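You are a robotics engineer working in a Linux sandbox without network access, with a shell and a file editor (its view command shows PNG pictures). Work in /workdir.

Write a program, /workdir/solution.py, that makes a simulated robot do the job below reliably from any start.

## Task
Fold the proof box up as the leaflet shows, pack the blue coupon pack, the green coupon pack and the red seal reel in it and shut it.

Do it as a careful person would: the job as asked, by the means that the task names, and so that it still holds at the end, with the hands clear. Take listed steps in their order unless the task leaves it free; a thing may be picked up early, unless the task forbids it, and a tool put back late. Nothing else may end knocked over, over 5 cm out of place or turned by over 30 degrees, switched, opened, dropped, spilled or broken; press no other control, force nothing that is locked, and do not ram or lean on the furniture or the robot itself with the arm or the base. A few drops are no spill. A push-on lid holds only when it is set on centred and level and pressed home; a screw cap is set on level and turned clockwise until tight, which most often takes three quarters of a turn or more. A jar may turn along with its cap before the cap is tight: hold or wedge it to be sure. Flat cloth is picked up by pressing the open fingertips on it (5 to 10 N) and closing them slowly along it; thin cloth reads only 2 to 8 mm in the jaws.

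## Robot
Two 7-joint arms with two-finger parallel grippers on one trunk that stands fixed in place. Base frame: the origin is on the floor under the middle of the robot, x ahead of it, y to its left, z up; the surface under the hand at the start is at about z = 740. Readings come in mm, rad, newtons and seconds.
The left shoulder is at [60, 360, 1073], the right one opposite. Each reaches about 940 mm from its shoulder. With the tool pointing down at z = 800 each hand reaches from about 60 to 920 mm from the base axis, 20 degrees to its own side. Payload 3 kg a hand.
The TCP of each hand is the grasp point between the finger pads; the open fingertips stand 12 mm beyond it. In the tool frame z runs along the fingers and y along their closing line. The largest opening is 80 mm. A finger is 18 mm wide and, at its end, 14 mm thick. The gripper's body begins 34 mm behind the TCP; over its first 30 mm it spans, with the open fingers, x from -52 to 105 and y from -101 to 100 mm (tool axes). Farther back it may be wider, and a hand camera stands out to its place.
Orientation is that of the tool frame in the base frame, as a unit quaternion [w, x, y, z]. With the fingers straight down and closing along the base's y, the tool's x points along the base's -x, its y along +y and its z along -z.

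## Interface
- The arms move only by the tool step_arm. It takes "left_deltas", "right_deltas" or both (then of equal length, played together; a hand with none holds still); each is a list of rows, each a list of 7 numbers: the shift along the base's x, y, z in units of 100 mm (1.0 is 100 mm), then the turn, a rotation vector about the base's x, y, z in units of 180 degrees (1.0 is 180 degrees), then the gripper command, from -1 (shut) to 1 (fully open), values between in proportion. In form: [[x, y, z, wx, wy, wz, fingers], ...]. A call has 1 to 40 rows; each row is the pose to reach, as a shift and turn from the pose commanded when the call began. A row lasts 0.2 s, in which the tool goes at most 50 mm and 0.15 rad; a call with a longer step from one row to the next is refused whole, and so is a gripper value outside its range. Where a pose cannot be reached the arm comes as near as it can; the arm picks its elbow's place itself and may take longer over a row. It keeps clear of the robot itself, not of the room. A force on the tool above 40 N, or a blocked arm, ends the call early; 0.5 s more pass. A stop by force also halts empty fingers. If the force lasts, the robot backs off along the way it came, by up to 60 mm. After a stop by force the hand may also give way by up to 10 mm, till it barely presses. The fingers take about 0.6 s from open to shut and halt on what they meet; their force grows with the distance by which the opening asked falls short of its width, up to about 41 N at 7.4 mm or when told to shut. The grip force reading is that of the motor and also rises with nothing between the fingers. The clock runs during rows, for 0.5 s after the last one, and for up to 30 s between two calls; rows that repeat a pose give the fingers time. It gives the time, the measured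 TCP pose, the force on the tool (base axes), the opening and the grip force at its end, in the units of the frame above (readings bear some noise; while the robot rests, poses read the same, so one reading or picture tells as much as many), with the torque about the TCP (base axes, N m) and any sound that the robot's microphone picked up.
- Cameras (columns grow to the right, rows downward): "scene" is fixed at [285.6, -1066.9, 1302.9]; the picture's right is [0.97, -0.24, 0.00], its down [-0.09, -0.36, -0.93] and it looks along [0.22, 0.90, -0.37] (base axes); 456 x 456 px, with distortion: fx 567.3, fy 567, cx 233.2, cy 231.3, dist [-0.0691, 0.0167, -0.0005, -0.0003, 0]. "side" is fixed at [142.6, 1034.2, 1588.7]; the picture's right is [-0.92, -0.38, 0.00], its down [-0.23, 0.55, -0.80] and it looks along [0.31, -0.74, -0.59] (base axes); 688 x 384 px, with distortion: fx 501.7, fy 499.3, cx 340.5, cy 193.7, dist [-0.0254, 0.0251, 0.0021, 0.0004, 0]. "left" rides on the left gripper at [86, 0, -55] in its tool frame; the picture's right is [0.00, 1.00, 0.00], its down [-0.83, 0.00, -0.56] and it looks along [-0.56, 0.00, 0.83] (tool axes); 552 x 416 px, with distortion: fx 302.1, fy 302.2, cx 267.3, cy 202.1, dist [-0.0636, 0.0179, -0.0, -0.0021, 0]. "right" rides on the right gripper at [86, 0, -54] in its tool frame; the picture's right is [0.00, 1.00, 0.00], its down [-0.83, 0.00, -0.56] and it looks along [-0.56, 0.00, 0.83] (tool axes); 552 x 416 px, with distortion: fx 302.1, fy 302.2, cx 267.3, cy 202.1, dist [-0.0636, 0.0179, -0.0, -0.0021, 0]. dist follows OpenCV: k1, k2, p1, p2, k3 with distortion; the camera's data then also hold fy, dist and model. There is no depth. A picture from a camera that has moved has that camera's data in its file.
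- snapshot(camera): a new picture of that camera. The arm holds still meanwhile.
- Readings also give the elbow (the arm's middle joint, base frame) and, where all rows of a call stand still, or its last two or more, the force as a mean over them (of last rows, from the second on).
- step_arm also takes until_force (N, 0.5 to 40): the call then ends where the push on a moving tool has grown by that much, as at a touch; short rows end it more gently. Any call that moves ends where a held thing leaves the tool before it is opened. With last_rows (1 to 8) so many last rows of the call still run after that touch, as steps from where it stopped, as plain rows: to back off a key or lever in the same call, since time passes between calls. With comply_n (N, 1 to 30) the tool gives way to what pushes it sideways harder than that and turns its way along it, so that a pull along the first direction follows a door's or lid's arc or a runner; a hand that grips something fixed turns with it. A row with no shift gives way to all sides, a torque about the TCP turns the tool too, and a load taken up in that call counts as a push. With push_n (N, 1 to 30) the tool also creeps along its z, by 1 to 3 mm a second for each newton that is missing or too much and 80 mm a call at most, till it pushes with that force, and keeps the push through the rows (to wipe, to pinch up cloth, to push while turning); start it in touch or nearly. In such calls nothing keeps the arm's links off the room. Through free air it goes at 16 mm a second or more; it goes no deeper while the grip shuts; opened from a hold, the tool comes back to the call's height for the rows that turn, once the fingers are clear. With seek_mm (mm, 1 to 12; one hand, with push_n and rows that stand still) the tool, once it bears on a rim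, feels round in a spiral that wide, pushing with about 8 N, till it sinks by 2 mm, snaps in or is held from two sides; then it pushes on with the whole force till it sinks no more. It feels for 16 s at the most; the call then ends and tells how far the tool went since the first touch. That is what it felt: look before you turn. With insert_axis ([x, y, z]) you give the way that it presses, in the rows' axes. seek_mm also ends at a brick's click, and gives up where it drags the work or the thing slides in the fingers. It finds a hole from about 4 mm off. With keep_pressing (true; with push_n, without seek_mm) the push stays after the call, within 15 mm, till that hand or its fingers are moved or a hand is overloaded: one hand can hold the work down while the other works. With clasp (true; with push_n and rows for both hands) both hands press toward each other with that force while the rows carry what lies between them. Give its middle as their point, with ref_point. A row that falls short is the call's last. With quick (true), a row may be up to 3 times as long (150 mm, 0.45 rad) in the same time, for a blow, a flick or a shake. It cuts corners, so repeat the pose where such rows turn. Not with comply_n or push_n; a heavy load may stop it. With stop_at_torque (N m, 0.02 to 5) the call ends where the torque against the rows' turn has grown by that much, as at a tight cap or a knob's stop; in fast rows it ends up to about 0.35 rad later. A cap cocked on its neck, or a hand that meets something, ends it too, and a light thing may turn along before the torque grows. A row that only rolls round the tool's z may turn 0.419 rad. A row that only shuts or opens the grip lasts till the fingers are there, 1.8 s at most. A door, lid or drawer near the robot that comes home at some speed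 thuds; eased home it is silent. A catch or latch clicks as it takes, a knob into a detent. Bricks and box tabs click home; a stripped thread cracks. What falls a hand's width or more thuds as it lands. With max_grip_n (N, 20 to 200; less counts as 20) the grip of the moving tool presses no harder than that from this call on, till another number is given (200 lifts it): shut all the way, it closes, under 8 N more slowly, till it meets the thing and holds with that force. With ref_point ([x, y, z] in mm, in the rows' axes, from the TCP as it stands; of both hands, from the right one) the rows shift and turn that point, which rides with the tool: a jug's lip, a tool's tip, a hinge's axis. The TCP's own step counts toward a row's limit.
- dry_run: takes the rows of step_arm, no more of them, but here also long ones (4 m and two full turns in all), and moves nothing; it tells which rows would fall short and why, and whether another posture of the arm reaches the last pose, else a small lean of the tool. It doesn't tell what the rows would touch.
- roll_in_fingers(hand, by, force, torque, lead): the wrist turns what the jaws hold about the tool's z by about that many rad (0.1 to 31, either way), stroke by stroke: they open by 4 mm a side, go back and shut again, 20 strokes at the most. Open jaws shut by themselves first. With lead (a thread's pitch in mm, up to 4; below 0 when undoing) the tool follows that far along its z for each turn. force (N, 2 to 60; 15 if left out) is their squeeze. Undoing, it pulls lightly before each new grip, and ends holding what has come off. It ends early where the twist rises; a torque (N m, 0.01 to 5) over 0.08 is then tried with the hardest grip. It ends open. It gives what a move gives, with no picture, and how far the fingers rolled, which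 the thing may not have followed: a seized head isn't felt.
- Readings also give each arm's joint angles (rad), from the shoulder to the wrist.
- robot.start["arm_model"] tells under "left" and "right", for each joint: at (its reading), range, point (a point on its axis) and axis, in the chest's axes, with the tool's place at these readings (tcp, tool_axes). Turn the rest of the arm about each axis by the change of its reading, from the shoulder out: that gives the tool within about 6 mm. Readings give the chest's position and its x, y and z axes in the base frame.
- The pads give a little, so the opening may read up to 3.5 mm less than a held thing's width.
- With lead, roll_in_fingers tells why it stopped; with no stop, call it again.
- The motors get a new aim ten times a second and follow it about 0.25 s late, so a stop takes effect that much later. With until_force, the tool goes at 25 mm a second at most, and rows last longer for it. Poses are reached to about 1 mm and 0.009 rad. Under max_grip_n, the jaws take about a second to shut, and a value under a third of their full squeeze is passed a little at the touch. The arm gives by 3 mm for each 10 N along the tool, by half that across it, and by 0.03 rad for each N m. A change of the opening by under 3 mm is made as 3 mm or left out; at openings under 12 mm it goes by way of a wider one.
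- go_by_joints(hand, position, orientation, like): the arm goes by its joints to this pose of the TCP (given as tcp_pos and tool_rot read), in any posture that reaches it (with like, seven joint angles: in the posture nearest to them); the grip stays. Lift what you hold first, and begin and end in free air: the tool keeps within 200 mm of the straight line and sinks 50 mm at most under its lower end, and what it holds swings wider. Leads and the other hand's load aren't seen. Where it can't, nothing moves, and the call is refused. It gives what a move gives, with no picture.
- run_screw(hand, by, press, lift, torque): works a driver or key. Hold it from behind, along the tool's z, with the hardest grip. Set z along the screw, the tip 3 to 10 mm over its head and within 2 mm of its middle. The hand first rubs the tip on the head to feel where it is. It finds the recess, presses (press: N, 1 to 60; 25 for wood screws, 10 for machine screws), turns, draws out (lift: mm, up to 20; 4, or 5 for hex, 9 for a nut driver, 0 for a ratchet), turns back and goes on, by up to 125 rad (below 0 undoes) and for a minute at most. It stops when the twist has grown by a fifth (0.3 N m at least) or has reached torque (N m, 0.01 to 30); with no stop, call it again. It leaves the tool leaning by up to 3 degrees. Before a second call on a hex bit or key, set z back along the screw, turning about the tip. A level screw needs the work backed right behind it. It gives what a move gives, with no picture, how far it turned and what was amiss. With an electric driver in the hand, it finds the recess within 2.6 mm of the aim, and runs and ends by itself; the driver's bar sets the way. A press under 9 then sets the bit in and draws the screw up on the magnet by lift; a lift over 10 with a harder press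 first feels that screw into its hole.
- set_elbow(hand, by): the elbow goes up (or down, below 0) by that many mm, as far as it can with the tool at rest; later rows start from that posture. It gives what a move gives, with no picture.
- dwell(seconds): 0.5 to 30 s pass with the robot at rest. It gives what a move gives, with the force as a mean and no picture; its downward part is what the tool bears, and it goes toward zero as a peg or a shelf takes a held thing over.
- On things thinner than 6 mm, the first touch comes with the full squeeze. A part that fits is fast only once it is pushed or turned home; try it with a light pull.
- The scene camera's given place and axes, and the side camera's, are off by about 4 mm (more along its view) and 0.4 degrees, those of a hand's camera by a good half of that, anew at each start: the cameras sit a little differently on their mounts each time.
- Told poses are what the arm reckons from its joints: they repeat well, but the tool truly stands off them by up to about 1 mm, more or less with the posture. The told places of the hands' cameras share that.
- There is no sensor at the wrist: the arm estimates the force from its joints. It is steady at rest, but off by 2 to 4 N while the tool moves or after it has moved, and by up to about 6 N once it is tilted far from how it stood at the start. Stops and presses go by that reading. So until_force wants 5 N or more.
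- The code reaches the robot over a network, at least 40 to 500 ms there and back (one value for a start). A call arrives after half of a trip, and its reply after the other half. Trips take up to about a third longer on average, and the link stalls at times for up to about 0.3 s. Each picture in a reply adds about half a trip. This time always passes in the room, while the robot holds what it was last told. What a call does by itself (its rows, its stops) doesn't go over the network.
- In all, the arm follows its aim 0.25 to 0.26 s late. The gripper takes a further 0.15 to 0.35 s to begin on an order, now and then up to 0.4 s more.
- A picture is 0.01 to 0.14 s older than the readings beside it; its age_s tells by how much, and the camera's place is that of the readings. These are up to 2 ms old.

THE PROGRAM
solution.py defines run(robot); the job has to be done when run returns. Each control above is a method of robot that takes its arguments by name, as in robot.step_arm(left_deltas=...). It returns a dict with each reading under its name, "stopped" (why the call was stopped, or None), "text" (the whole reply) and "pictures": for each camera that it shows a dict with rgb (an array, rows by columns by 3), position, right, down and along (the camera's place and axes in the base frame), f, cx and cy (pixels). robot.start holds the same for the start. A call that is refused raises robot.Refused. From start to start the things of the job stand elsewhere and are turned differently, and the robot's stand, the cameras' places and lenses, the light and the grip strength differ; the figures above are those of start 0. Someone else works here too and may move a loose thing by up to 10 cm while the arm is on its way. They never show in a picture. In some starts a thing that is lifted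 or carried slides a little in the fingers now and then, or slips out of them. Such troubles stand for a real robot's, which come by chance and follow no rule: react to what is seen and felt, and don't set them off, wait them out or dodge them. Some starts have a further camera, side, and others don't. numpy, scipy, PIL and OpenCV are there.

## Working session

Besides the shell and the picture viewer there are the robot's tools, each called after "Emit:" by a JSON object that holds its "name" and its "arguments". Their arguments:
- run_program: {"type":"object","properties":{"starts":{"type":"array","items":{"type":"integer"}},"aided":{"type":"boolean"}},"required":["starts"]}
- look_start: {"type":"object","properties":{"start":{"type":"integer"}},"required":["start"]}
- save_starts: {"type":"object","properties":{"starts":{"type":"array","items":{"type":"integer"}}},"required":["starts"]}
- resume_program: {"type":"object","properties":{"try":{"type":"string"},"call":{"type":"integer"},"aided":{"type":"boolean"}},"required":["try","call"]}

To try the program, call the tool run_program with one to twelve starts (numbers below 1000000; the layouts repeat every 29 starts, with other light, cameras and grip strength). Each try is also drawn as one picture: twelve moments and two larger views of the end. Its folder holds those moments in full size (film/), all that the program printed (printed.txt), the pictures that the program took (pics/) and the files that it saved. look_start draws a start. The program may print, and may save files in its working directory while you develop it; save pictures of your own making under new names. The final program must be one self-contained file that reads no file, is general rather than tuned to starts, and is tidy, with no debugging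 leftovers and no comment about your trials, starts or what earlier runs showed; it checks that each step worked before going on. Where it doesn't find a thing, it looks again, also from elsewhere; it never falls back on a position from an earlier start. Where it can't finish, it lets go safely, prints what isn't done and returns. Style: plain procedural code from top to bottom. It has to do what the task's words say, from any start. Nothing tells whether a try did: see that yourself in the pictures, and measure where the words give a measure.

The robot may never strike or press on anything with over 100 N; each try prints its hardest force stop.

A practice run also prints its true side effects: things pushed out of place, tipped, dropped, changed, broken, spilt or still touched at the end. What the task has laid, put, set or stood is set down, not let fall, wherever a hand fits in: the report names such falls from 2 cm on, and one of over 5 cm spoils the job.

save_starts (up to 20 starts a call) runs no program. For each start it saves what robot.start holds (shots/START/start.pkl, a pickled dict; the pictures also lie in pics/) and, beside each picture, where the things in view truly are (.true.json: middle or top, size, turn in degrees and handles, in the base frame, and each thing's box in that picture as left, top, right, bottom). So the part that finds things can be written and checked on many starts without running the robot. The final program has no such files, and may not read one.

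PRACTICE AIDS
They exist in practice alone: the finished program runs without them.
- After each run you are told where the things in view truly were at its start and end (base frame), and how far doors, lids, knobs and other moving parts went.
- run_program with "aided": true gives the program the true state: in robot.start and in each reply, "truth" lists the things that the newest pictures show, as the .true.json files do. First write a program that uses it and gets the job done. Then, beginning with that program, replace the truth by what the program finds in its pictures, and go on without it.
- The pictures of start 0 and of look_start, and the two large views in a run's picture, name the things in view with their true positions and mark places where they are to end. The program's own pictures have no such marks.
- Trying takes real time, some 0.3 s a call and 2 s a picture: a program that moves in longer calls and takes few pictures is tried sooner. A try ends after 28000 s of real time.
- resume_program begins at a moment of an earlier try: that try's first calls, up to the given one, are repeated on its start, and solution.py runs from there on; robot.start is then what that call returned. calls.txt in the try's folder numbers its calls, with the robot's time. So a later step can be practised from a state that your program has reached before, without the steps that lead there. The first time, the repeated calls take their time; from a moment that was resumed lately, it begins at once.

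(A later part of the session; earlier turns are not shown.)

```bash
cd /workdir; wc -l src/*.py; cat build.sh; cat src/p1_motion.py
```

```text
  138 src/dbg.py
  231 src/p1_motion.py
  350 src/p2_vision.py
  703 src/p3_steps.py
  127 src/p4_run.py
    7 src/t1.py
    2 src/t2.py
    4 src/t3.py
   17 src/t3_reopen.py
   20 src/t4.py
 1599 total
#!/bin/sh
cd /workdir
if [ "$1" = final ]; then cat src/p1_motion.py src/p2_vision.py src/p3_steps.py src/p4_run.py > solution.py
else cat src/p1_motion.py src/p2_vision.py src/p3_steps.py src/p4_run.py src/dbg.py src/$1.py > solution.py; fi
python3 -m py_compile solution.py; python3 -m pyflakes solution.py 2>/dev/null | grep -v 'redefinition\|multiple' | head
"""Folds the proof box from its flat blank, packs the coupon packs and the reel in it and shuts it.

Work frame: the base frame, moved up to the table top and mirrored if need be so that the
blank's lid lies to the left. Box frame: origin in the middle of the box's bottom, Y toward
the lid, X away from the robot. Lengths are in mm, angles in degrees, forces in newtons.
A pose is (TCP position, tool axes, opening) in the work frame.
"""
import re
from contextlib import suppress
from types import SimpleNamespace

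import cv2
import numpy as np
from scipy.optimize import least_squares
from scipy.spatial.transform import Rotation

TABLE_Z = 740.0
UP = np.array([0.0, 0.0, 1.0])
LEFT, RIGHT = "left", "right"
TIP = (0, 0, 12)
CAMERA = (86, 0, -55)
EASY_POSTURE = [0.2, 0.15, 0.2, 2.1, 0.1, 1.1, 0.4]

S = SimpleNamespace()


class Trouble(Exception):
    """A step did not go as it should."""


# ---------------------------------------------------------------- frames

def toward(angle):
    return np.array([np.cos(np.radians(angle)), np.sin(np.radians(angle)), 0.0])


def turn(axis, angle):
    return Rotation.from_rotvec(np.asarray(axis, float) * np.radians(angle)).as_matrix()


def cos_sin(angle):
    return np.cos(np.radians(angle)), np.sin(np.radians(angle))


def tool(heading, lean_to=0, lean=0):
    """Fingers down, camera toward `heading`, the hand's body leaning toward `lean_to`."""
    x = toward(heading)
    return turn(toward(lean_to + 90), lean) @ np.column_stack([x, np.cross(-UP, x), -UP])


def on_table(point, axes, width, at=TIP):
    """The pose that puts the tool's point `at` on a point of the work frame."""
    return np.asarray(point, float) - axes @ np.asarray(at, float), axes, width


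def from_box(points, box=None):
    x, y, yaw = S.box if box is None else box
    return np.asarray(points, float) @ turn(UP, yaw).T + [x, y, 0]


def to_box(points, box=None):
    x, y, yaw = S.box if box is None else box
    return (np.asarray(points, float) - [x, y, 0]) @ turn(UP, yaw)


def on_box(point, axes, width, at=TIP):
    """As on_table, with the point and the axes given in the box frame."""
    return on_table(from_box(point), turn(UP, S.box[2]) @ axes, width, at)


def arm(hand):
    """The real arm behind a hand of the work frame."""
    return hand if S.mirror[1] > 0 else other(hand)


def measured(hand):
    w, x, y, z = S.reply[arm(hand) + "_tool_rot"]
    axes = Rotation.from_quat([x, y, z, w]).as_matrix() * np.outer(S.mirror, S.mirror)
    return (np.array(S.reply[arm(hand) + "_tcp_pos"]) - UP * TABLE_Z) * S.mirror, axes


def force(hand):
    return np.array(S.reply[arm(hand) + "_force"]) * S.mirror


def opening(hand):
    return S.reply[arm(hand) + "_width"]


def tip(hand, at=TIP):
    """Where a point of the tool is, in the box frame."""
    position, axes = measured(hand)
    return to_box(position + axes @ np.asarray(at, float))


def resync(hand):
    S.aim[hand] = (*measured(hand), S.aim[hand][2])


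def shifted(hand, shift=(0, 0, 0), width=None):
    """The hand's present aim, shifted along the box's axes."""
    position, axes, now = S.aim[hand]
    return position + turn(UP, S.box[2]) @ np.asarray(shift, float), axes, now if width is None else width


def set_mirror(sign):
    widths = {arm(hand): S.aim[hand][2] for hand in S.aim}
    S.mirror = np.array([1.0, sign, 1.0])
    S.aim = {hand: (*measured(hand), widths[arm(hand)]) for hand in S.aim}


# ---------------------------------------------------------------- moves

def rows_along(ways, step, swing):
    """Cuts each hand's way into rows, so that the hands pass their waypoints together."""
    count = max(len(way) for way in ways.values())
    ways = {hand: [S.aim[hand]] + way + way[-1:] * (count - len(way)) for hand, way in ways.items()}
    rows = {hand: [] for hand in ways}
    for i in range(count):
        turns = {hand: Rotation.from_matrix(way[i + 1][1] @ way[i][1].T).as_rotvec() for hand, way in ways.items()}
        parts = max(max(np.linalg.norm(way[i + 1][0] - way[i][0]) / step, np.linalg.norm(turns[hand]) / swing)
                    for hand, way in ways.items())
        parts = max(1, int(np.ceil(parts - 1e-6)))
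        for hand, way in ways.items():
            (p0, axes, w0), (p1, _, w1) = way[i], way[i + 1]
            for t in np.arange(1, parts + 1) / parts:
                turned = Rotation.from_rotvec(turns[hand] * t).as_matrix() @ axes
                rows[hand].append((p0 + (p1 - p0) * t, turned, w0 + (w1 - w0) * t))
    return rows


def row_for(hand, pose):
    position, axes, width = pose
    spin = Rotation.from_matrix(axes @ S.aim[hand][1].T).as_rotvec() * S.mirror * S.mirror[1]
    grip = np.clip(width / 40 - 1, -1, 1)
    return [float(v) for v in (*((position - S.aim[hand][0]) * S.mirror / 100), *(spin / np.pi), grip)]


def heading_of(hand, axes):
    """Where the camera points, counted so that the wrist can turn from any one value to another."""
    least = -61 if hand == LEFT else 61
    return (np.degrees(np.arctan2(axes[1, 0], axes[0, 0])) - least) % 360 + least


def move(ways, step=40, swing=0.14, **options):
    """Plays the ways of one or both hands. Tells whether a touch that was asked for ended it."""
    for hand, way in ways.items():
        now, then = heading_of(hand, S.aim[hand][1]), heading_of(hand, way[0][1])
        if abs(then - now) > 150:
            go(hand, (S.aim[hand][0], tool((now + then) / 2), S.aim[hand][2]))
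    rows = rows_along(ways, step, swing)
    for first in range(0, max(map(len, rows.values())), 40):
        part = {hand: poses[first:first + 40] for hand, poses in rows.items()}
        deltas = {arm(hand) + "_deltas": [row_for(hand, pose) for pose in poses] for hand, poses in part.items()}
        try:
            S.reply = S.robot.step_arm(**deltas, **options)
        except S.robot.Refused as refusal:
            raise Trouble(f"a move was refused: {refusal}")
        stopped, short = S.reply["stopped"], "out of reach" in S.reply["text"]
        S.clicks += S.reply["text"].count("click")
        for hand, poses in part.items():
            S.aim[hand] = poses[-1]
            if stopped or short or "push_n" in options:
                resync(hand)
        if stopped and "as much as was asked" in stopped:
            return True
        if stopped and "left the tool" in stopped and not S.held:  # card that was squeezed has given way
            at = first + int((re.findall(r"row (\d+)", stopped) or [len(part[hand])])[0])
            return at < len(rows[hand]) and move({hand: poses[at:] for hand, poses in rows.items()}, step, swing, **options)
        if stopped or short:
            raise Trouble(stopped or "a pose is out of reach")
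    return False


def go(hand, *poses, **options):
    return move({hand: list(poses)}, **options)


def touch(hand, pose, push=6, step=1.5):
    return go(hand, pose, until_force=push, step=step)


def wait(seconds):
    S.reply = S.robot.dwell(seconds=seconds)


def grip(hand, width, **options):
    go(hand, *[shifted(hand, width=width)] * 3, **options)


def press(hand):
    """Bears down on what the hand touches, and keeps doing so while the other hand works."""
    go(hand, *[shifted(hand)] * 3, push_n=22, keep_pressing=True, insert_axis=[0, 0, -1])


def let_up(hand):
    """Ends a press. A stop by force ends it just as well."""
    with suppress(Trouble):
        go(hand, shifted(hand, UP * 17), step=5)
    resync(hand)


def rise(hand, height):
    go(hand, shifted(hand, UP * max(0, height - tip(hand)[2])))


def straighten_arms():
    """An arm that has wound itself up would swing its elbow into the other one's way."""
    for hand in (LEFT, RIGHT):
        side = arm(hand)
        joints = S.reply[side + "_joint angles"]
        if abs(joints[0] - joints[2]) > 0.6:
            try:
                S.reply = S.robot.go_by_joints(hand=side, position=S.reply[side + "_tcp_pos"],
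                                               orientation=S.reply[side + "_tool_rot"], like=EASY_POSTURE)
            except S.robot.Refused:
                S.reply = S.robot.set_elbow(hand=side, by=250)
            resync(hand)


def viewpoint(point, heading, lean, width=80):
    """The pose with the hand's camera at a point; at a lean of 34 it looks straight down."""
    return on_table(point, tool(heading, heading + 180, lean), width, CAMERA)


def from_shoulder(hand, place):
    return np.asarray(place)[..., :2] - (60, 360 if hand == LEFT else -360)


def other(hand):
    return RIGHT if hand == LEFT else LEFT
```

```bash
cd /workdir; cat src/p2_vision.py
```

```text
# ---------------------------------------------------------------- the blank

CARD = 3.0


def both(outline):
    """An outline that is symmetric about the box's Y axis, from its half at X > 0."""
    return outline + [(-x, y) for x, y in reversed(outline)]


def panels_of_blank():
    """name: (parent, point on the crease, direction away from the crease, convex outline when flat)"""
    panels = {
        "bottom": (None, (0, 0), 0, both([(91.5, -86.5), (91.5, 86.5)])),
        "front wall": ("bottom", (0, -86.5), 270, both([(91.5, -134.5), (91.5, -86.5)])),
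        "wall top": ("front wall", (0, -134.5), 270, both([(88, -141.3), (88, -134.5)])),
        "inner wall": ("wall top", (0, -141.3), 270, both([(85.5, -187.3), (88.3, -141.3)])),
        "back wall": ("bottom", (0, 86.5), 90, both([(91.5, 86.5), (91.5, 134.5)])),
        "lid": ("back wall", (0, 134.5), 90, both([(87, 134.5), (87, 297.7)])),
        "flap": ("lid", (0, 297.7), 90, both([(82, 297.7), (70, 336.5)])),
    }
    for name, sign in (("near", -1), ("far", 1)):
        out = 90 - 90 * sign
        half = {
            "side": ("bottom", (91.5, 0), out, [(91.5, -83), (139.5, -83), (139.5, 83), (91.5, 83)]),
            "front ear": (name + " side", (115, -83), 270,
                          [(94, -83), (94, -143), (127, -143), (137.5, -125), (137.5, -83)]),
            "back ear": (name + " side", (115, 83), 90,
                         [(94, 83), (94, 137.3), (127, 137.3), (137.5, 121), (137.5, 83)]),
            "wing": ("lid", (87, 0), out,
                     [(87, 138), (102, 147), (115, 161.5), (124, 179), (127, 192), (127, 275), (87, 290.5)]),
            "tab": ("inner wall", (0, -186.5), 270, [(31, -186.5), (34, -190.3), (66, -190.3), (69, -186.5)]),
        }
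        for part, (parent, (x, y), away, outline) in half.items():
            panels[f"{name} {part}"] = (parent, (sign * x, y), away, [(sign * u, v) for u, v in outline])
    return panels


PANELS = panels_of_blank()
PRISMS = {name: np.array([(x, y, z) for z in (0, CARD) for x, y in panel[3]], float) for name, panel in PANELS.items()}


def fold_up(box, angles):
    """For each panel the rotation and shift from the flat blank to where it is in the work frame."""
    placed = {"bottom": (turn(UP, box[2]), np.array([box[0], box[1], 0.0]))}
    for name, (parent, (x, y), away, _) in PANELS.items():
        if parent:
            rotation, shift = placed[parent]
            crease = np.array([x, y, CARD / 2])
            bent = rotation @ turn(toward(away - 90), angles[name]) if angles[name] else rotation
            placed[name] = (bent, shift + rotation @ crease - bent @ crease)
    return placed


# ---------------------------------------------------------------- pictures

def view_from(shot, camera, hand_pose):
    view = SimpleNamespace(camera=camera, rgb=np.asarray(shot["rgb"], np.float32),
                           position=(np.array(shot["position"]) - UP * TABLE_Z) * S.mirror,
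                           axes=np.array([shot["right"], shot["down"], shot["along"]]) * S.mirror,
                           focal=np.array([shot["f"], shot.get("fy", shot["f"])]),
                           centre=np.array([shot["cx"], shot["cy"]]), lens=shot.get("dist", [0] * 5))
    position, axes, width = hand_pose
    view.clear = np.ones(view.rgb.shape[:2], np.uint8)
    for sign in (-1, 1):
        finger = [(x, sign * (width / 2 + y), z) for x, y, z in
                  ((10, -1, 12), (10, 15, 12), (-10, -1, 12), (-10, -1, -8), (-18, 8, -36), (12, 16, -8), (12, 38, -30))]
        corners = pixels(view, position + np.array(finger) @ axes.T)
        cv2.fillConvexPoly(view.clear, cv2.convexHull(np.int32(corners)), 0)
    view.clear = cv2.erode(view.clear, np.ones((15, 15), np.uint8))
    return view


def look(hand):
    camera = arm(hand)
    view = view_from(S.robot.snapshot(camera=camera)["pictures"][camera], camera, (*measured(hand), opening(hand)))
    if camera not in S.grey:
        S.grey[camera] = commonest_tint(view)
    return coloured(view)


def commonest_tint(view):
    """The tint of the bare table, which is grey, in this camera."""
    rgb = cv2.blur(view.rgb, (5, 5))[view.clear > 0] + 2
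    tints = np.log(rgb[:, [0, 2]] / rgb[:, [1]])
    counts = np.histogram2d(*tints.T, bins=61, range=[[-0.305, 0.305]] * 2)[0]
    red, blue = np.unravel_index(cv2.GaussianBlur(counts, (0, 0), 1.5).argmax(), counts.shape)
    return np.exp(np.array([red - 30, 0, blue - 30], np.float32) / 100)


def coloured(view):
    """Adds the colours as logarithms, free of the camera's tint, and how far each pixel is brown card."""
    view.log = np.log(cv2.GaussianBlur(view.rgb, (0, 0), 0.7) / S.grey[view.camera] + 2)
    red, green, blue = np.moveaxis(view.log, -1, 0)
    view.card = np.clip((red - blue - 0.12) / 0.3, 0, 1) * (red - green < 0.55)
    return view


def pinhole(view, points, mount=None):
    """Where points of the work frame fall in the camera, at unit depth."""
    mount = S.mount[view.camera] if mount is None else mount
    seen = (np.asarray(points, float) - view.position) @ view.axes.T
    seen = seen + mount[:3] + np.cross(np.radians(mount[3:]), seen)
    return seen[..., :2] / np.maximum(seen[..., 2:], 1.0)


def through_lens(view, flat):
    k1, k2, p1, p2, k3 = view.lens
    x, y = np.moveaxis(np.clip(flat, -1.5, 1.5), -1, 0)
    r2 = x * x + y * y
    gain = 1 + k1 * r2 + k2 * r2 ** 2 + k3 * r2 ** 3
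    bent = [x * gain + 2 * p1 * x * y + p2 * (r2 + 2 * x * x), y * gain + p1 * (r2 + 2 * y * y) + 2 * p2 * x * y]
    return np.stack(bent, -1) * view.focal + view.centre


def pixels(view, points):
    return through_lens(view, pinhole(view, points))


def sample(image, at):
    at = np.float32(at)
    return cv2.remap(image, at[..., 0], at[..., 1], cv2.INTER_LINEAR)


def grid(xs, ys, z):
    return np.stack(np.broadcast_arrays(xs[:, None], ys[None, :], z), -1)


def from_above(views, points, layer):
    """The mean of a layer of the views at a grid of points; NaN where none of them sees the point."""
    total, count = 0.0, 0.0
    for view in views:
        at = pixels(view, points)
        seen = sample(np.float32(view.clear), at) > 0.99
        total = total + sample(np.float32(layer(view)), at) * seen
        count = count + seen
    return np.where(count > 0, total / np.maximum(count, 1), np.nan)


# ---------------------------------------------------------------- finding the box

def search_box(views, angles, middle, spread):
    """The pose within `spread` of `middle` at which the box's outline from above matches best."""
    cell, half = 5.0, 75
    xs, ys = np.arange(100, 1000, cell), np.arange(-800, 800, cell)
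    points = grid(xs, ys, CARD)
    card = from_above(views, points, lambda view: view.card)
    card = np.pad(np.float32(np.nan_to_num(2 * card - 1)), half)
    allowed = np.uint8(np.all(abs(points[..., :2] - middle[:2]) < spread[:2], axis=-1))
    best = (-np.inf, None)
    for yaw in middle[2] + np.arange(-spread[2], spread[2], 3):
        shape = np.zeros((2 * half + 1,) * 2, np.float32)
        for name, (rotation, shift) in fold_up((0, 0, yaw), angles).items():
            corners = (PRISMS[name] @ rotation.T + shift)[:, [1, 0]] / cell + half
            cv2.fillConvexPoly(shape, cv2.convexHull(np.int32(corners * 16)), 1, shift=4)
        rim = cv2.dilate(shape, np.ones((9, 9), np.uint8)) - shape
        pattern = shape / shape.sum() - rim / rim.sum()
        _, score, _, (j, i) = cv2.minMaxLoc(cv2.matchTemplate(card, pattern, cv2.TM_CCORR), allowed)
        best = max(best, (score, np.array([xs[i], ys[j], yaw], float)), key=lambda found: found[0])
    return best[1]


def outline_of(view, placed):
    """The panels' outlines in the camera, and the mask that they fill at `scale` pixels a unit."""
    scale, middle = 300, 400
    mask, hulls = np.zeros((2 * middle, 2 * middle), np.uint8), {}
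    for name, (rotation, shift) in placed.items():
        flat = np.clip(pinhole(view, PRISMS[name] @ rotation.T + shift), -20, 20)
        order = cv2.convexHull(np.float32(flat), returnPoints=False).ravel()
        hulls[name] = (order, flat)
        cv2.fillConvexPoly(mask, np.int32((flat[order] * scale + middle) * 16), 1, shift=4)
    return hulls, lambda flat: sample(mask, flat * scale + middle)


def edges_seen(view, placed, reach):
    """Points on the box's outline, each with the card's edge found within `reach` pixels of it."""
    hulls, covered = outline_of(view, placed)
    names, points, normals = [], [], []
    for name, (order, flat) in hulls.items():
        for a, b in zip(order, np.roll(order, -1)):
            along = flat[b] - flat[a]
            count = min(int(np.linalg.norm(along) * view.focal[0] / 6), 60)
            for t in (np.arange(count) + 0.5) / max(count, 1):
                names.append(name)
                points.append(PRISMS[name][a] * (1 - t) + PRISMS[name][b] * t)
                normals.append(np.array([along[1], -along[0]]) / np.linalg.norm(along))
    names, points, normals = np.array(names), np.array(points), np.array(normals)
    flat = pinhole(view, place_points(names, points, placed))
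    offsets = np.arange(-reach - 4, reach + 4.1, 0.5)
    lines = flat[:, None] + normals[:, None] * offsets[:, None] / view.focal[0]
    at = through_lens(view, lines)
    close = abs(offsets) <= 5
    usable = ~covered(lines)[:, (offsets >= 2) & close].any(1) & sample(view.clear, at)[:, close].all(1)
    card = sample(view.card, at)
    kernel = np.concatenate([np.ones(8), [0], -np.ones(8)]) / 8
    drop = np.lib.stride_tricks.sliding_window_view(card, 17, axis=1) @ kernel
    peak = (drop - 0.15 * abs(offsets[8:-8]) / reach).argmax(1)
    rows = np.arange(len(peak))
    window = card[rows[:, None], peak[:, None] + np.arange(17)]
    found = usable & (drop[rows, peak] > 0.55) & (peak > 0) & (peak < drop.shape[1] - 1)
    offset = offsets[peak] - 0.25 + 0.5 * window.sum(1)
    target = flat + normals * offset[:, None] / view.focal[0]
    return SimpleNamespace(view=view, names=names[found], points=points[found], normals=normals[found],
                           target=target[found], expected=usable.sum())


def place_points(names, points, placed):
    result = np.empty_like(points)
    for name in np.unique(names):
        rotation, shift = placed[name]
        result[names == name] = points[names == name] @ rotation.T + shift
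    return result


def misses(edges, placed, mount=None):
    flat = pinhole(edges.view, place_points(edges.names, edges.points, placed), mount)
    return ((flat - edges.target) * edges.normals).sum(1) * edges.view.focal[0]


def fit_box(views, box, angles, loose=(), calibrate=False):
    """Fits the box's pose and its `loose` creases to the views, and if asked the cameras' mounts.

    Gives the pose, the angles and the share of the outline that was found where it should be.
    """
    cameras = sorted({view.camera for view in views}) if calibrate else []
    guess = np.concatenate([box, [angles[name] for name in loose], np.zeros(6 * len(cameras))])
    spread = np.array([100, 100, 100] + [6] * len(loose) + [0.5, 0.5, 0.7, 0.05, 0.05, 0.05] * len(cameras))

    def unpack(values):
        mounts = dict(zip(cameras, values[3 + len(loose):].reshape(-1, 6)))
        return values[:3], {**angles, **dict(zip(loose, values[3:]))}, mounts

    def residuals(values, softness):
        pose, bends, mounts = unpack(values)
        placed = fold_up(pose, bends)
        errors = np.concatenate([misses(edges, placed, mounts.get(edges.view.camera)) for edges in found])
        errors = np.sign(errors) * softness * np.sqrt(np.log1p((errors / softness) ** 2))
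        return np.concatenate([errors, (values - guess) / spread])

    values = guess
    for reach in (22, 10, 4):
        placed = fold_up(*unpack(values)[:2])
        found = [edges_seen(view, placed, reach) for view in views]
        if sum(len(edges.names) for edges in found) < 30:
            return box, angles, 0.0
        values = least_squares(residuals, values, args=(reach / 4,), x_scale=np.minimum(spread, 1), max_nfev=12).x
        S.mount.update(unpack(values)[2])
    pose, bends, _ = unpack(values)
    good = sum((abs(misses(edges, fold_up(pose, bends))) < 2).sum() for edges in found)
    return pose, bends, good / sum(edges.expected for edges in found)


def likeliest(views, choices):
    """Of several settings for some creases, the one whose outline agrees best with the views."""
    across = np.stack(np.meshgrid(np.arange(-1, 1, 0.008), np.arange(-0.7, 0.7, 0.008)), -1)
    scores = np.array([-0.2 * sum(abs(S.angles[name] - angle) for name, angle in choice.items()) for choice in choices])
    for view in views:
        at = through_lens(view, across)
        evidence = (2 * sample(view.card, at) - 1) * sample(view.clear, at)
        for i, choice in enumerate(choices):
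            covered = outline_of(view, fold_up(S.box, {**S.angles, **choice}))[1]
            scores[i] += (evidence * covered(across)).sum()
    return choices[scores.argmax()]


def roughness(view):
    light = view.log[..., 1]
    return cv2.GaussianBlur(abs(light - cv2.GaussianBlur(light, (0, 0), 2)), (0, 0), 1.5)


def ear_seen(views, name):
    """An ear's angle. It stands in front of other card, so it is told by the flutes along its top edge."""
    x, y = np.sign(PANELS[name][1])
    top = np.array([(137.5 * x, along * y, CARD / 2) for along in np.arange(95, 121, 1.5)])
    angles = np.arange(-25, 126, 2)
    placed = [fold_up(S.box, {**S.angles, name: angle})[name] for angle in angles]
    seen = from_above(views, np.array([top @ rotation.T + shift for rotation, shift in placed]), roughness)
    return float(angles[np.nan_to_num(seen).mean(1).argmax()])


# ---------------------------------------------------------------- finding the other things

ITEMS = {"blue coupon pack": SimpleNamespace(channel=2, width=48, radius=54, seat=(15, 41)),
         "green coupon pack": SimpleNamespace(channel=1, width=48, radius=54, seat=(27, -25)),
         "red seal reel": SimpleNamespace(channel=0, width=52, radius=27, seat=(-53, -16))}
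ITEM_HEIGHT = 21.5
CELL = 4.0
XS, YS = np.arange(160, 960, CELL), np.arange(-760, 760, CELL)


def colour_of(view, name):
    """How far each pixel has the item's colour, from 0 to 1."""
    red, green, blue = np.moveaxis(view.log, -1, 0)
    lead = (red - green - 0.2, np.minimum(green - red, 3 * (green - blue)), np.minimum(blue - red, 2 * (blue - green)))
    return np.clip((lead[ITEMS[name].channel] - 0.15) / 0.3, 0, 1)


def warmth(view):
    return view.log[..., 0] - view.log[..., 2]


def search_item(views, name):
    """The item's rough place: a patch of its colour and size that is not part of something larger."""
    points = grid(XS, YS, ITEM_HEIGHT)
    maps = np.nan_to_num([from_above([view], points, lambda v: colour_of(v, name)) for view in views])
    grey = abs(from_above(views, points, warmth)) < 0.1
    joined = cv2.morphologyEx(np.uint8(maps.max(0) > 0.6), cv2.MORPH_CLOSE, np.ones((5, 5), np.uint8))
    count, labels, stats, _ = cv2.connectedComponentsWithStats(joined)
    best = (0, None)
    for label in range(1, count):
        area = stats[label, cv2.CC_STAT_AREA] * CELL ** 2
        if 400 < area < 6500:
            weight = maps.sum(0) * (labels == label)
            middle = (points[..., :2] * weight[..., None]).sum((0, 1)) / weight.sum()
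            ring = abs(np.linalg.norm(points[..., :2] - middle, axis=-1) - 75) < 15
            surround = max(grey[ring].mean(), float(np.all(abs(to_box([*middle, 0])[:2] - (0, 110)) < (130, 230))))
            best = max(best, (surround * min(area, 1500), middle), key=lambda found: found[0])
    return best[1] if best[0] > 200 else None


def table_edge(views):
    """How far ahead the table begins: where the pictures brighten along their whole width, from floor to top."""
    xs = np.arange(210, 560, 2.0)
    points = grid(xs, YS[abs(YS) < 480], 0)
    light = np.hstack([from_above([view], points, lambda v: np.where(v.card > 0.3, np.nan, v.log[..., 2])) for view in views])
    step = np.ma.median(np.ma.masked_invalid(light[8:] - light[:-8]), axis=1).filled(0)
    if step.max() < 0.15:
        raise Trouble("the table's edge was not found")
    return xs[step.argmax() + 4]


def footprint(box, x_half, y_from, y_to):
    """Each cell's distance from a rectangle in the box frame."""
    x, y, _ = np.moveaxis(to_box(grid(XS, YS, 0), box), -1, 0)
    return np.hypot(np.maximum(abs(x) - x_half, 0), np.maximum(np.maximum(y_from - y, y - y_to), 0))


def distance_from(place):
    return np.linalg.norm(grid(XS, YS, 0)[..., :2] - place, axis=-1)


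def clutter(views):
    """The cells of the table that are taken up by things that have no part in the job."""
    taken = ~(abs(from_above(views, grid(XS, YS, 0), warmth)) < 0.1)
    taken &= (footprint(S.box, 140, -191, 337) > 10) & (XS[:, None] > S.edge + 10)
    for name, place in S.places.items():
        taken &= distance_from(place) > ITEMS[name].radius + 25
    return cv2.morphologyEx(np.uint8(taken), cv2.MORPH_OPEN, np.ones((5, 5), np.uint8)) > 0
```

```bash
cd /workdir; sed -n 1,380p src/p3_steps.py
```

```text
# ---------------------------------------------------------------- looking

def look_with_both(left_pose, right_pose):
    move({LEFT: [left_pose] * 2, RIGHT: [right_pose] * 2})
    straighten_arms()
    return [look(LEFT), look(RIGHT)]


def survey():
    """Pictures of the whole table from high up, each time from slightly different places."""
    lift_hands(240)
    ahead, aside = ((0, 0), (40, 50), (-30, 25))[S.surveys % 3]
    S.surveys += 1
    views = []
    for x, y, height, lean in ((400, 360, 430, 5), (440, 150, 430, 5), (400, 230, 450, 28)):
        views += look_with_both(*[viewpoint((x + ahead, side * (y + aside), height), 180, lean) for side in (1, -1)])
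    return views


def find_box_anew(known=True):
    """Looks for the box all over the table and gives those views. One that was seen before cannot have turned far."""
    views = survey()
    searches = [((550, 0, S.box[2]), (300, 380, 60 if known else 180))]
    for middle, spread in [(S.box, (160, 160, 45))] * known + searches:
        fits = []
        for choice in S.unsure[0] if S.unsure else [{}]:
            angles = {**S.angles, **choice}
            fits.append(fit_box(views, search_box(views, angles, middle, spread), angles, list(choice)))
        box, angles, share = max(fits, key=lambda fit: fit[2])
        if share > 0.4:
            S.box, S.angles = box, angles
            return views
    raise Trouble("the box was not found")


def lift_hands(height=130):
    """Takes both hands straight up, clear of the box."""
    if min(tip(hand)[2] for hand in (LEFT, RIGHT)) < height - 10:
        move({hand: [shifted(hand, UP * max(0, height - tip(hand)[2]))] for hand in (LEFT, RIGHT)})


def overlook():
    lift_hands()
    x, y = np.clip(from_box((-55, 85, 0))[:2], (340, -180), (530, 180))
    return look_with_both(viewpoint((x, y + 130, 310), 180, 15), viewpoint((x, y - 130, 310), 180, 15))


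def may_change(*names, angles=range(0, 106, 7)):
    """Notes the creases that the next look at the box has to measure afresh."""
    S.unsure = [[{name: angle} for angle in angles] for name in names]


def locate():
    """Looks at the box and updates its pose and its creases."""
    last_seen = S.box, dict(S.angles)
    for again in (False, True):
        if again:
            find_box_anew()
        views = overlook()
        changed = {name for choices in S.unsure for name in choices[0]}
        for choices in S.unsure:
            S.angles.update(likeliest(views, choices))
        loose = [name for name in PANELS if (S.angles[name] or name in changed) and name not in S.fixed]
        box, angles, share = fit_box(views, S.box, S.angles, loose)
        if share > 0.7:
            S.box, S.angles, S.unsure = box, angles, []
            S.angles.update({name: ear_seen(views, name) for name in changed & EARS.keys()})
            return
        S.box, S.angles = last_seen[0], dict(last_seen[1])
    raise Trouble("the box does not look as it should")


def calibrate_cameras():
    """Finds how the cameras sit on the hands, from views of the flat blank from several sides."""
    views = overlook()
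    for height in (270, 150):
        views += look_with_both(viewpoint(from_box((0, 350, height)), 90, 0), viewpoint(from_box((0, -200, height)), 270, 0))
    box, _, share = fit_box(views, S.box, S.angles, calibrate=True)
    if share < 0.85:
        raise Trouble("the views of the blank do not agree")
    S.box, S.calibrated = box, True
    locate()


def find_item_anew(name):
    place = search_item(survey(), name)
    if place is None:
        raise Trouble(f"the {name} was not found")
    S.places[name] = place


def sight_item(view, name):
    """The item's middle and the direction of its length, from a view from straight above; or None."""
    span = np.arange(-130, 130, 1.0)
    points = grid(span + S.places[name][0], span + S.places[name][1], ITEM_HEIGHT)
    colour = np.nan_to_num(from_above([view], points, lambda v: colour_of(v, name)))
    patch = np.uint8(colour > 0.5)
    for operation, size in ((cv2.MORPH_CLOSE, 3), (cv2.MORPH_OPEN, 7), (cv2.MORPH_CLOSE, 15)):
        patch = cv2.morphologyEx(patch, operation, np.ones((size, size), np.uint8))
    contours = cv2.findContours(patch, cv2.RETR_EXTERNAL, cv2.CHAIN_APPROX_NONE)[0]
    contours = [contour for contour in contours if 700 < cv2.contourArea(cv2.convexHull(contour)) < 4000]
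    if not contours:
        return None
    (j, i), (along, across), angle = cv2.minAreaRect(max(contours, key=cv2.contourArea))
    return points[0, 0, :2] + (i, j), 90 - angle - (90 if along > across else 0)


# ---------------------------------------------------------------- handling the items

def stand_by(hand):
    """Takes a hand out of the other one's way."""
    go(hand, on_table((430, 440 if hand == LEFT else -440, 250), tool(180), 80))


def sight_closely(hand, name):
    """Looks at the item from above until the camera is right over it. Gives the direction of its length."""
    for _ in range(3):
        heading = 0 if np.linalg.norm(from_shoulder(hand, S.places[name])) > 540 else 180
        go(hand, *[viewpoint((*S.places[name], 210), heading, 34)] * 2)
        found = sight_item(look(hand), name)
        if found is None:
            break
        off = np.linalg.norm(found[0] - S.places[name])
        S.places[name] = found[0]
        if off < 12:
            return found[1]
    S.lost.add(name)
    raise Trouble(f"the {name} is not where it was")


def pick(name):
    """Grips the item and gives the hand that holds it."""
    if name in S.lost:
        find_item_anew(name)
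        S.lost.remove(name)
    hand, item = LEFT if S.places[name][1] > 0 else RIGHT, ITEMS[name]
    lift_hands()
    stand_by(other(hand))
    length_along = sight_closely(hand, name)
    least = 65 if hand == LEFT else 115
    heading = 180 if "reel" in name else (length_along - least) % 180 + least
    x, y = from_shoulder(hand, S.places[name])
    lean = np.interp(np.hypot(x, y), [260, 335, 770, 860], [15, 0, 0, -25])
    axes = tool(heading, np.degrees(np.arctan2(y, x)), lean)
    on_card = np.all(abs(to_box((*S.places[name], 0))[:2] - (0, 105)) < (100, 200))
    width, low = item.width + (9 if on_card else 22), 6 + CARD * on_card + 30 * abs(axes[2, 1])

    def over(height, width):
        return on_table((*S.places[name], height), axes, width)

    go(hand, over(110, 80), over(low + 55, 80), over(low + 55, 80))
    found = sight_item(look(hand), name)
    if found is None or np.linalg.norm(found[0] - S.places[name]) > 20:
        raise Trouble(f"the {name} has moved")
    go(hand, over(low + 40, width), over(low + 30, width), over(low + 22, width))
    if touch(hand, over(low, width), push=12, step=5):
        raise Trouble(f"the fingers did not get round the {name}")
    go(hand, *[over(low, 0)] * 4, max_grip_n=30)
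    if abs(opening(hand) - item.width + 1) > 4:
        raise Trouble(f"the {name} is not in the fingers")
    S.held = (hand, name, axes)
    return hand


def set_down(place, axes, floor, carry):
    """Carries the held item with its underside `carry` above the table and sets it down."""
    hand, name, _ = S.held
    go(hand, shifted(hand, UP * (carry + 6 - tip(hand)[2])), step=25)
    go(hand, *[on_table((*place, carry + 6), axes, 0)] * 2, step=30)
    if opening(hand) < ITEMS[name].width - 6:
        raise Trouble(f"the {name} slipped out")
    go(hand, on_table((*place, min(carry + 6, floor + 58)), axes, 0), step=15)
    touch(hand, on_table((*place, floor + 2), axes, 0), step=4)
    S.places[name], S.held = np.array(place), None
    grip(hand, ITEMS[name].width + 7, max_grip_n=200)
    go(hand, shifted(hand, UP * 110), step=25)


def box_height():
    return max((PRISMS[name] @ rotation.T + shift)[:, 2].max() for name, (rotation, shift) in fold_up(S.box, S.angles).items())


def pack(name):
    """Sets an item on its seat in the tray and notes how far off it has come to lie."""
    S.off_seat.pop(name, None)
    locate()
    hand = pick(name)
    over_lid = to_box((*S.places[name], 0))[1] > 90
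    set_down(from_box((*ITEMS[name].seat, 0))[:2], tool(180 + S.box[2]), CARD, box_height() + 18 if over_lid else 68)
    length_along = sight_closely(hand, name)
    askew = 0 if "reel" in name else abs((length_along - S.box[2] + 90) % 180 - 90)
    S.off_seat[name] = max(*abs(to_box((*S.places[name], 0))[:2] - ITEMS[name].seat) / (1, 1.5), askew / 1.5)
    locate()


# ---------------------------------------------------------------- laying the blank out

WORK_Y = -114


def work_pose():
    """Where the blank is to lie: square to the robot, with room for the hands on both long sides."""
    beyond = S.clutter[:, (YS > WORK_Y - 130) & (YS < WORK_Y + 340)].any(1) & (XS > S.edge + 150)
    farthest = XS[beyond].min(initial=900) - 200
    return np.array([max(min(max(500, S.edge + 160), farthest, 570), S.edge + 110, 400), WORK_Y, 0])


def room_around_work():
    """Each cell's distance from all that the blank and the hands will pass over."""
    way = [footprint(S.box + (S.goal - S.box) * t, 145, -195, 340) for t in np.linspace(0, 1, 9)]
    return np.min(way + [footprint(S.goal, 165, -235, 365)], axis=0)


def in_the_way(name):
    return room_around_work().flat[distance_from(S.places[name]).argmin()] < ITEMS[name].radius


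def park(name):
    """Sets an item aside at the nearest place that is roomy, or else as roomy as can be."""
    radius, place = ITEMS[name].radius, S.places[name]
    margins = [cv2.distanceTransform(np.uint8(~S.clutter), cv2.DIST_L2, 5) * CELL - 25, room_around_work() - 20]
    margins += [distance_from(S.places[neighbour]) - ITEMS[neighbour].radius - 10 for neighbour in ITEMS.keys() - {name}]
    in_reach = ((XS > max(S.edge + radius + 15, 300)) & (XS < 790))[:, None] & (YS * place[1] > 0) & (abs(YS) < 560)
    room = np.where(in_reach, np.minimum(np.min(margins, axis=0) - radius, 0), -np.inf)
    if room.max() < -35:
        raise Trouble(f"there is no free place for the {name}")
    i, j = np.unravel_index((distance_from(place) - 30 * room).argmin(), room.shape)
    hand = pick(name)
    set_down((XS[i], YS[j]), tool(180 if room[i, j] < 0 else heading_of(hand, S.aim[hand][1])), 0, 30)


def lies_well(slack=1.0):
    return np.all(abs(S.box - S.goal) < np.array([7, 15, 3]) * slack)


def slide_box():
    """Slides the box to its place with a fingertip of each hand pressed lightly on it.

    A hand that moves away from the robot leans ahead, so that its fingers trail and do not dig in.
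    """
    spots = np.array([(x, y, CARD) for y in range(-150, 291, 20) for x in (0, -50, 50)], float)
    if box_height() > 15:
        spots = spots[(spots[:, 0] == 0) & (spots[:, 1] > 25)]
    spots = spots[from_box(spots)[:, 0] > max(S.edge + 30, 300)]
    rights, lefts = (spots[np.linalg.norm(from_shoulder(hand, from_box(spots)), axis=1) < 760] for hand in (RIGHT, LEFT))
    pairs = [(abs(b[1] - a[1] - 360) + abs(a[1] + b[1] - 140) / 4 + abs(a[0]) + abs(b[0]), tuple(a), tuple(b))
             for a in rights for b in lefts if from_box(b)[1] - from_box(a)[1] > 130 and b[1] - a[1] > 255]
    if not pairs:
        raise Trouble("the box is out of reach")
    spots = dict(zip((RIGHT, LEFT), min(pairs)[1:]))

    leans = {hand: 15 * (from_box(spot, S.goal)[0] > from_box(spot)[0]) for hand, spot in spots.items()}
    corners = {hand: (-9 if leans[hand] else 0, 0, 12) for hand in spots}

    def over(hand, box, height):
        return on_table(from_box((*spots[hand][:2], height), box), tool(180, 0, leans[hand]), 0, corners[hand])

    move({hand: [over(hand, S.box, 130), over(hand, S.box, 16)] for hand in spots})
    move({hand: [over(hand, S.box, 7)] for hand in spots}, step=4)
    for hand in spots:
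        if not touch(hand, over(hand, S.box, -3)):
            raise Trouble("the box was not felt")
    way = [S.box + (S.goal - S.box) * t for t in np.linspace(0, 1.1, 7)]
    move({hand: [over(hand, box, tip(hand, corners[hand])[2]) for box in way[:1] * 3 + way] for hand in spots}, step=4, push_n=9)
    S.box = S.goal.copy()
    move({hand: [shifted(hand, UP * 17)] for hand in spots}, step=6)
    for hand in spots:
        resync(hand)
    locate()


# ---------------------------------------------------------------- folding

def hold(hand, x, y, heading, lean_to, lean, width=80, top=CARD):
    """Pins the box to the table with the fingertips."""
    axes = tool(heading, lean_to, lean)
    at = (9 * np.round(toward(heading) @ toward(lean_to)), 0, 12)
    go(hand, on_box((x, y, top + 77), axes, width, at), on_box((x, y, top + 11), axes, width, at))
    go(hand, on_box((x, y, top + 4), axes, width, at), step=4)
    if not touch(hand, on_box((x, y, top - 6), axes, width, at)):
        raise Trouble("the box was not felt")
    press(hand)


def pry(hand, holder, hinge, out, length, heading, raised=0, push=10, width=46, gap=7):
    """Gets a finger under the edge of a panel that lies flat on the table.

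    One finger pushes against the edge and lifts it by friction; the hand then rolls and turns so
    that the other finger takes over lower down. Gives a function for that finger's poses:
    out from the hinge, up, how far the hand has come square again (0 to 1), and its lean.
    """
    normal, along = toward(out), toward(out + 90)
    upright = tool(heading, out, 0.5)
    half, lift, spring = width / 2 + 14, 7.5, push / 1.8
    first = (-9 * np.sign(toward(heading) @ normal), half * np.sign(upright[:, 1] @ along), 12)
    second = (first[0], -first[1], 12)
    skew, drop = np.degrees(2.5 / half), lift - 1.2

    def pose(finger, radius, height, yaw, roll, lean=0):
        axes = turn(along, lean) @ turn(normal, np.degrees(roll / (2 * half))) @ turn(UP, yaw) @ upright
        point = (*hinge, 0) + normal * radius + UP * height + along * (half if finger is first else -half)
        return on_box(point, axes, width, finger)

    def lifting(radius, height, roll=-1):
        return pose(first, radius, height, skew, roll)

    def under(outward, height, square, lean):
        rest = 1 - square
        return pose(second, outward + (slack - spring) * rest, floor + height, -skew * rest, drop * rest, lean)

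    go(hand, lifting(length + gap, 45), lifting(length + gap, 12))
    go(hand, lifting(length + gap, 4), step=4)
    on_the_table = touch(hand, lifting(length + gap, -5))
    floor = tip(hand, first)[2] + 0.4
    if not on_the_table and raised < 12:
        go(hand, lifting(length + gap, 14), lifting(length - 18, 14), lifting(length - 18, 7), step=8)
        touch(hand, lifting(length - 18, -1))
        floor = tip(hand, first)[2] + 0.4 - CARD
        go(hand, lifting(length - 18, 12), lifting(length + gap, 12), lifting(length + gap, 4), step=8)
    go(hand, lifting(length + gap - 1, floor))
    idle = force(hand)
    press(holder)
    if raised >= 12:
        floor, slack = max(floor, 0), spring - 4
        return under
    radius = length - 3
    for tries_left in (3, 2, 1, 0):
        go(hand, lifting(radius, floor), step=2)
        missing = push - (force(hand) - idle) @ turn(UP, S.box[2]) @ normal
        if missing < 1.5 or not tries_left:
            break
        radius -= min(3.5, missing / 1.8)
    if missing > push - 2:
        raise Trouble("the panel's edge was not felt")
    slack = radius + spring - length
    for height in (2, 4.5, lift):
        radius = slack + np.sqrt((length - spring) ** 2 - (0.85 * height) ** 2)
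        go(hand, lifting(radius, floor + height, height - 1.2), step=2)
    go(hand, pose(first, radius, floor + lift, skew / 2, drop), pose(first, radius, floor + lift, 0, drop))
    go(hand, pose(second, radius, floor + 1.2, -skew / 2, drop), pose(second, radius, floor + 1.2, -skew, drop))
    return under


def raising(under, length, angle, lean=0):
    """The pose of a finger that bears a pried panel at this angle."""
    cos, sin = cos_sin(angle)
    square = np.clip((angle - 25) / 45, 0, 1)
    overlap = 5.3 + 4.2 * square
    back_cos, back_sin = cos_sin(max(angle, 90 - lean))
    return under(length * cos + 1.5 * sin - overlap * back_cos,
                 length * sin - overlap * back_sin + 1.5 * max(0, -cos), square, lean)


def fold(name, hand, holder, hinge, length, heading, most, lean=28, seconds=6):
    """Folds a panel up and on to the angle `most`, from which it springs back to stand."""
    may_change(name)
    raised = S.angles[name]
    under = pry(hand, holder, hinge, PANELS[name][2], length, heading, raised)
    for angle in np.degrees(6.5 / length) + np.array([4, 9, 15, 22]):
        if angle > raised - 10:
            go(hand, raising(under, length, angle), step=3)
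    angles = [40, 48, 56, 64, 72, 81, 90, *np.linspace(100, most, 9)]
    way = [raising(under, length, angle, np.interp(angle, [32, 64, 90, 130], [0, 0.65, 0.85, 1]) * lean) for angle in angles]
    go(hand, *[pose for angle, pose in zip(angles, way) if angle > raised - 10], step=8)
    wait(seconds)
    go(hand, *way[-2:5:-1], under(length * 0.6, length * 0.8, 1, 20), under(length * 0.6 + 15, 80, 1, 20), step=12)
    let_up(holder)


def fold_lengthwise(name, x, y, length, most, seconds):
    """Folds a side or a wing; the hands stand one behind the other and lean apart."""
    sign = 1 if name.startswith("far") else -1
    far = LEFT if from_box((0, y, 0))[1] > 0 else RIGHT
    hand, holder = (far, other(far)) if sign > 0 else (other(far), far)
    out = 90 - 90 * sign
    aside = {LEFT: 130, RIGHT: -130}
    ready = {hand: (sign * (x + length + 5), 60, tool(180, out, 12)), holder: (-sign * 50, 80, tool(180, out + 180, 20))}
    move({h: [on_box((at, y + aside[h], 130), axes, 60), on_box((at, y + aside[h] / 2, 80), axes, 60), on_box((at, y, z), axes, 60)]
```

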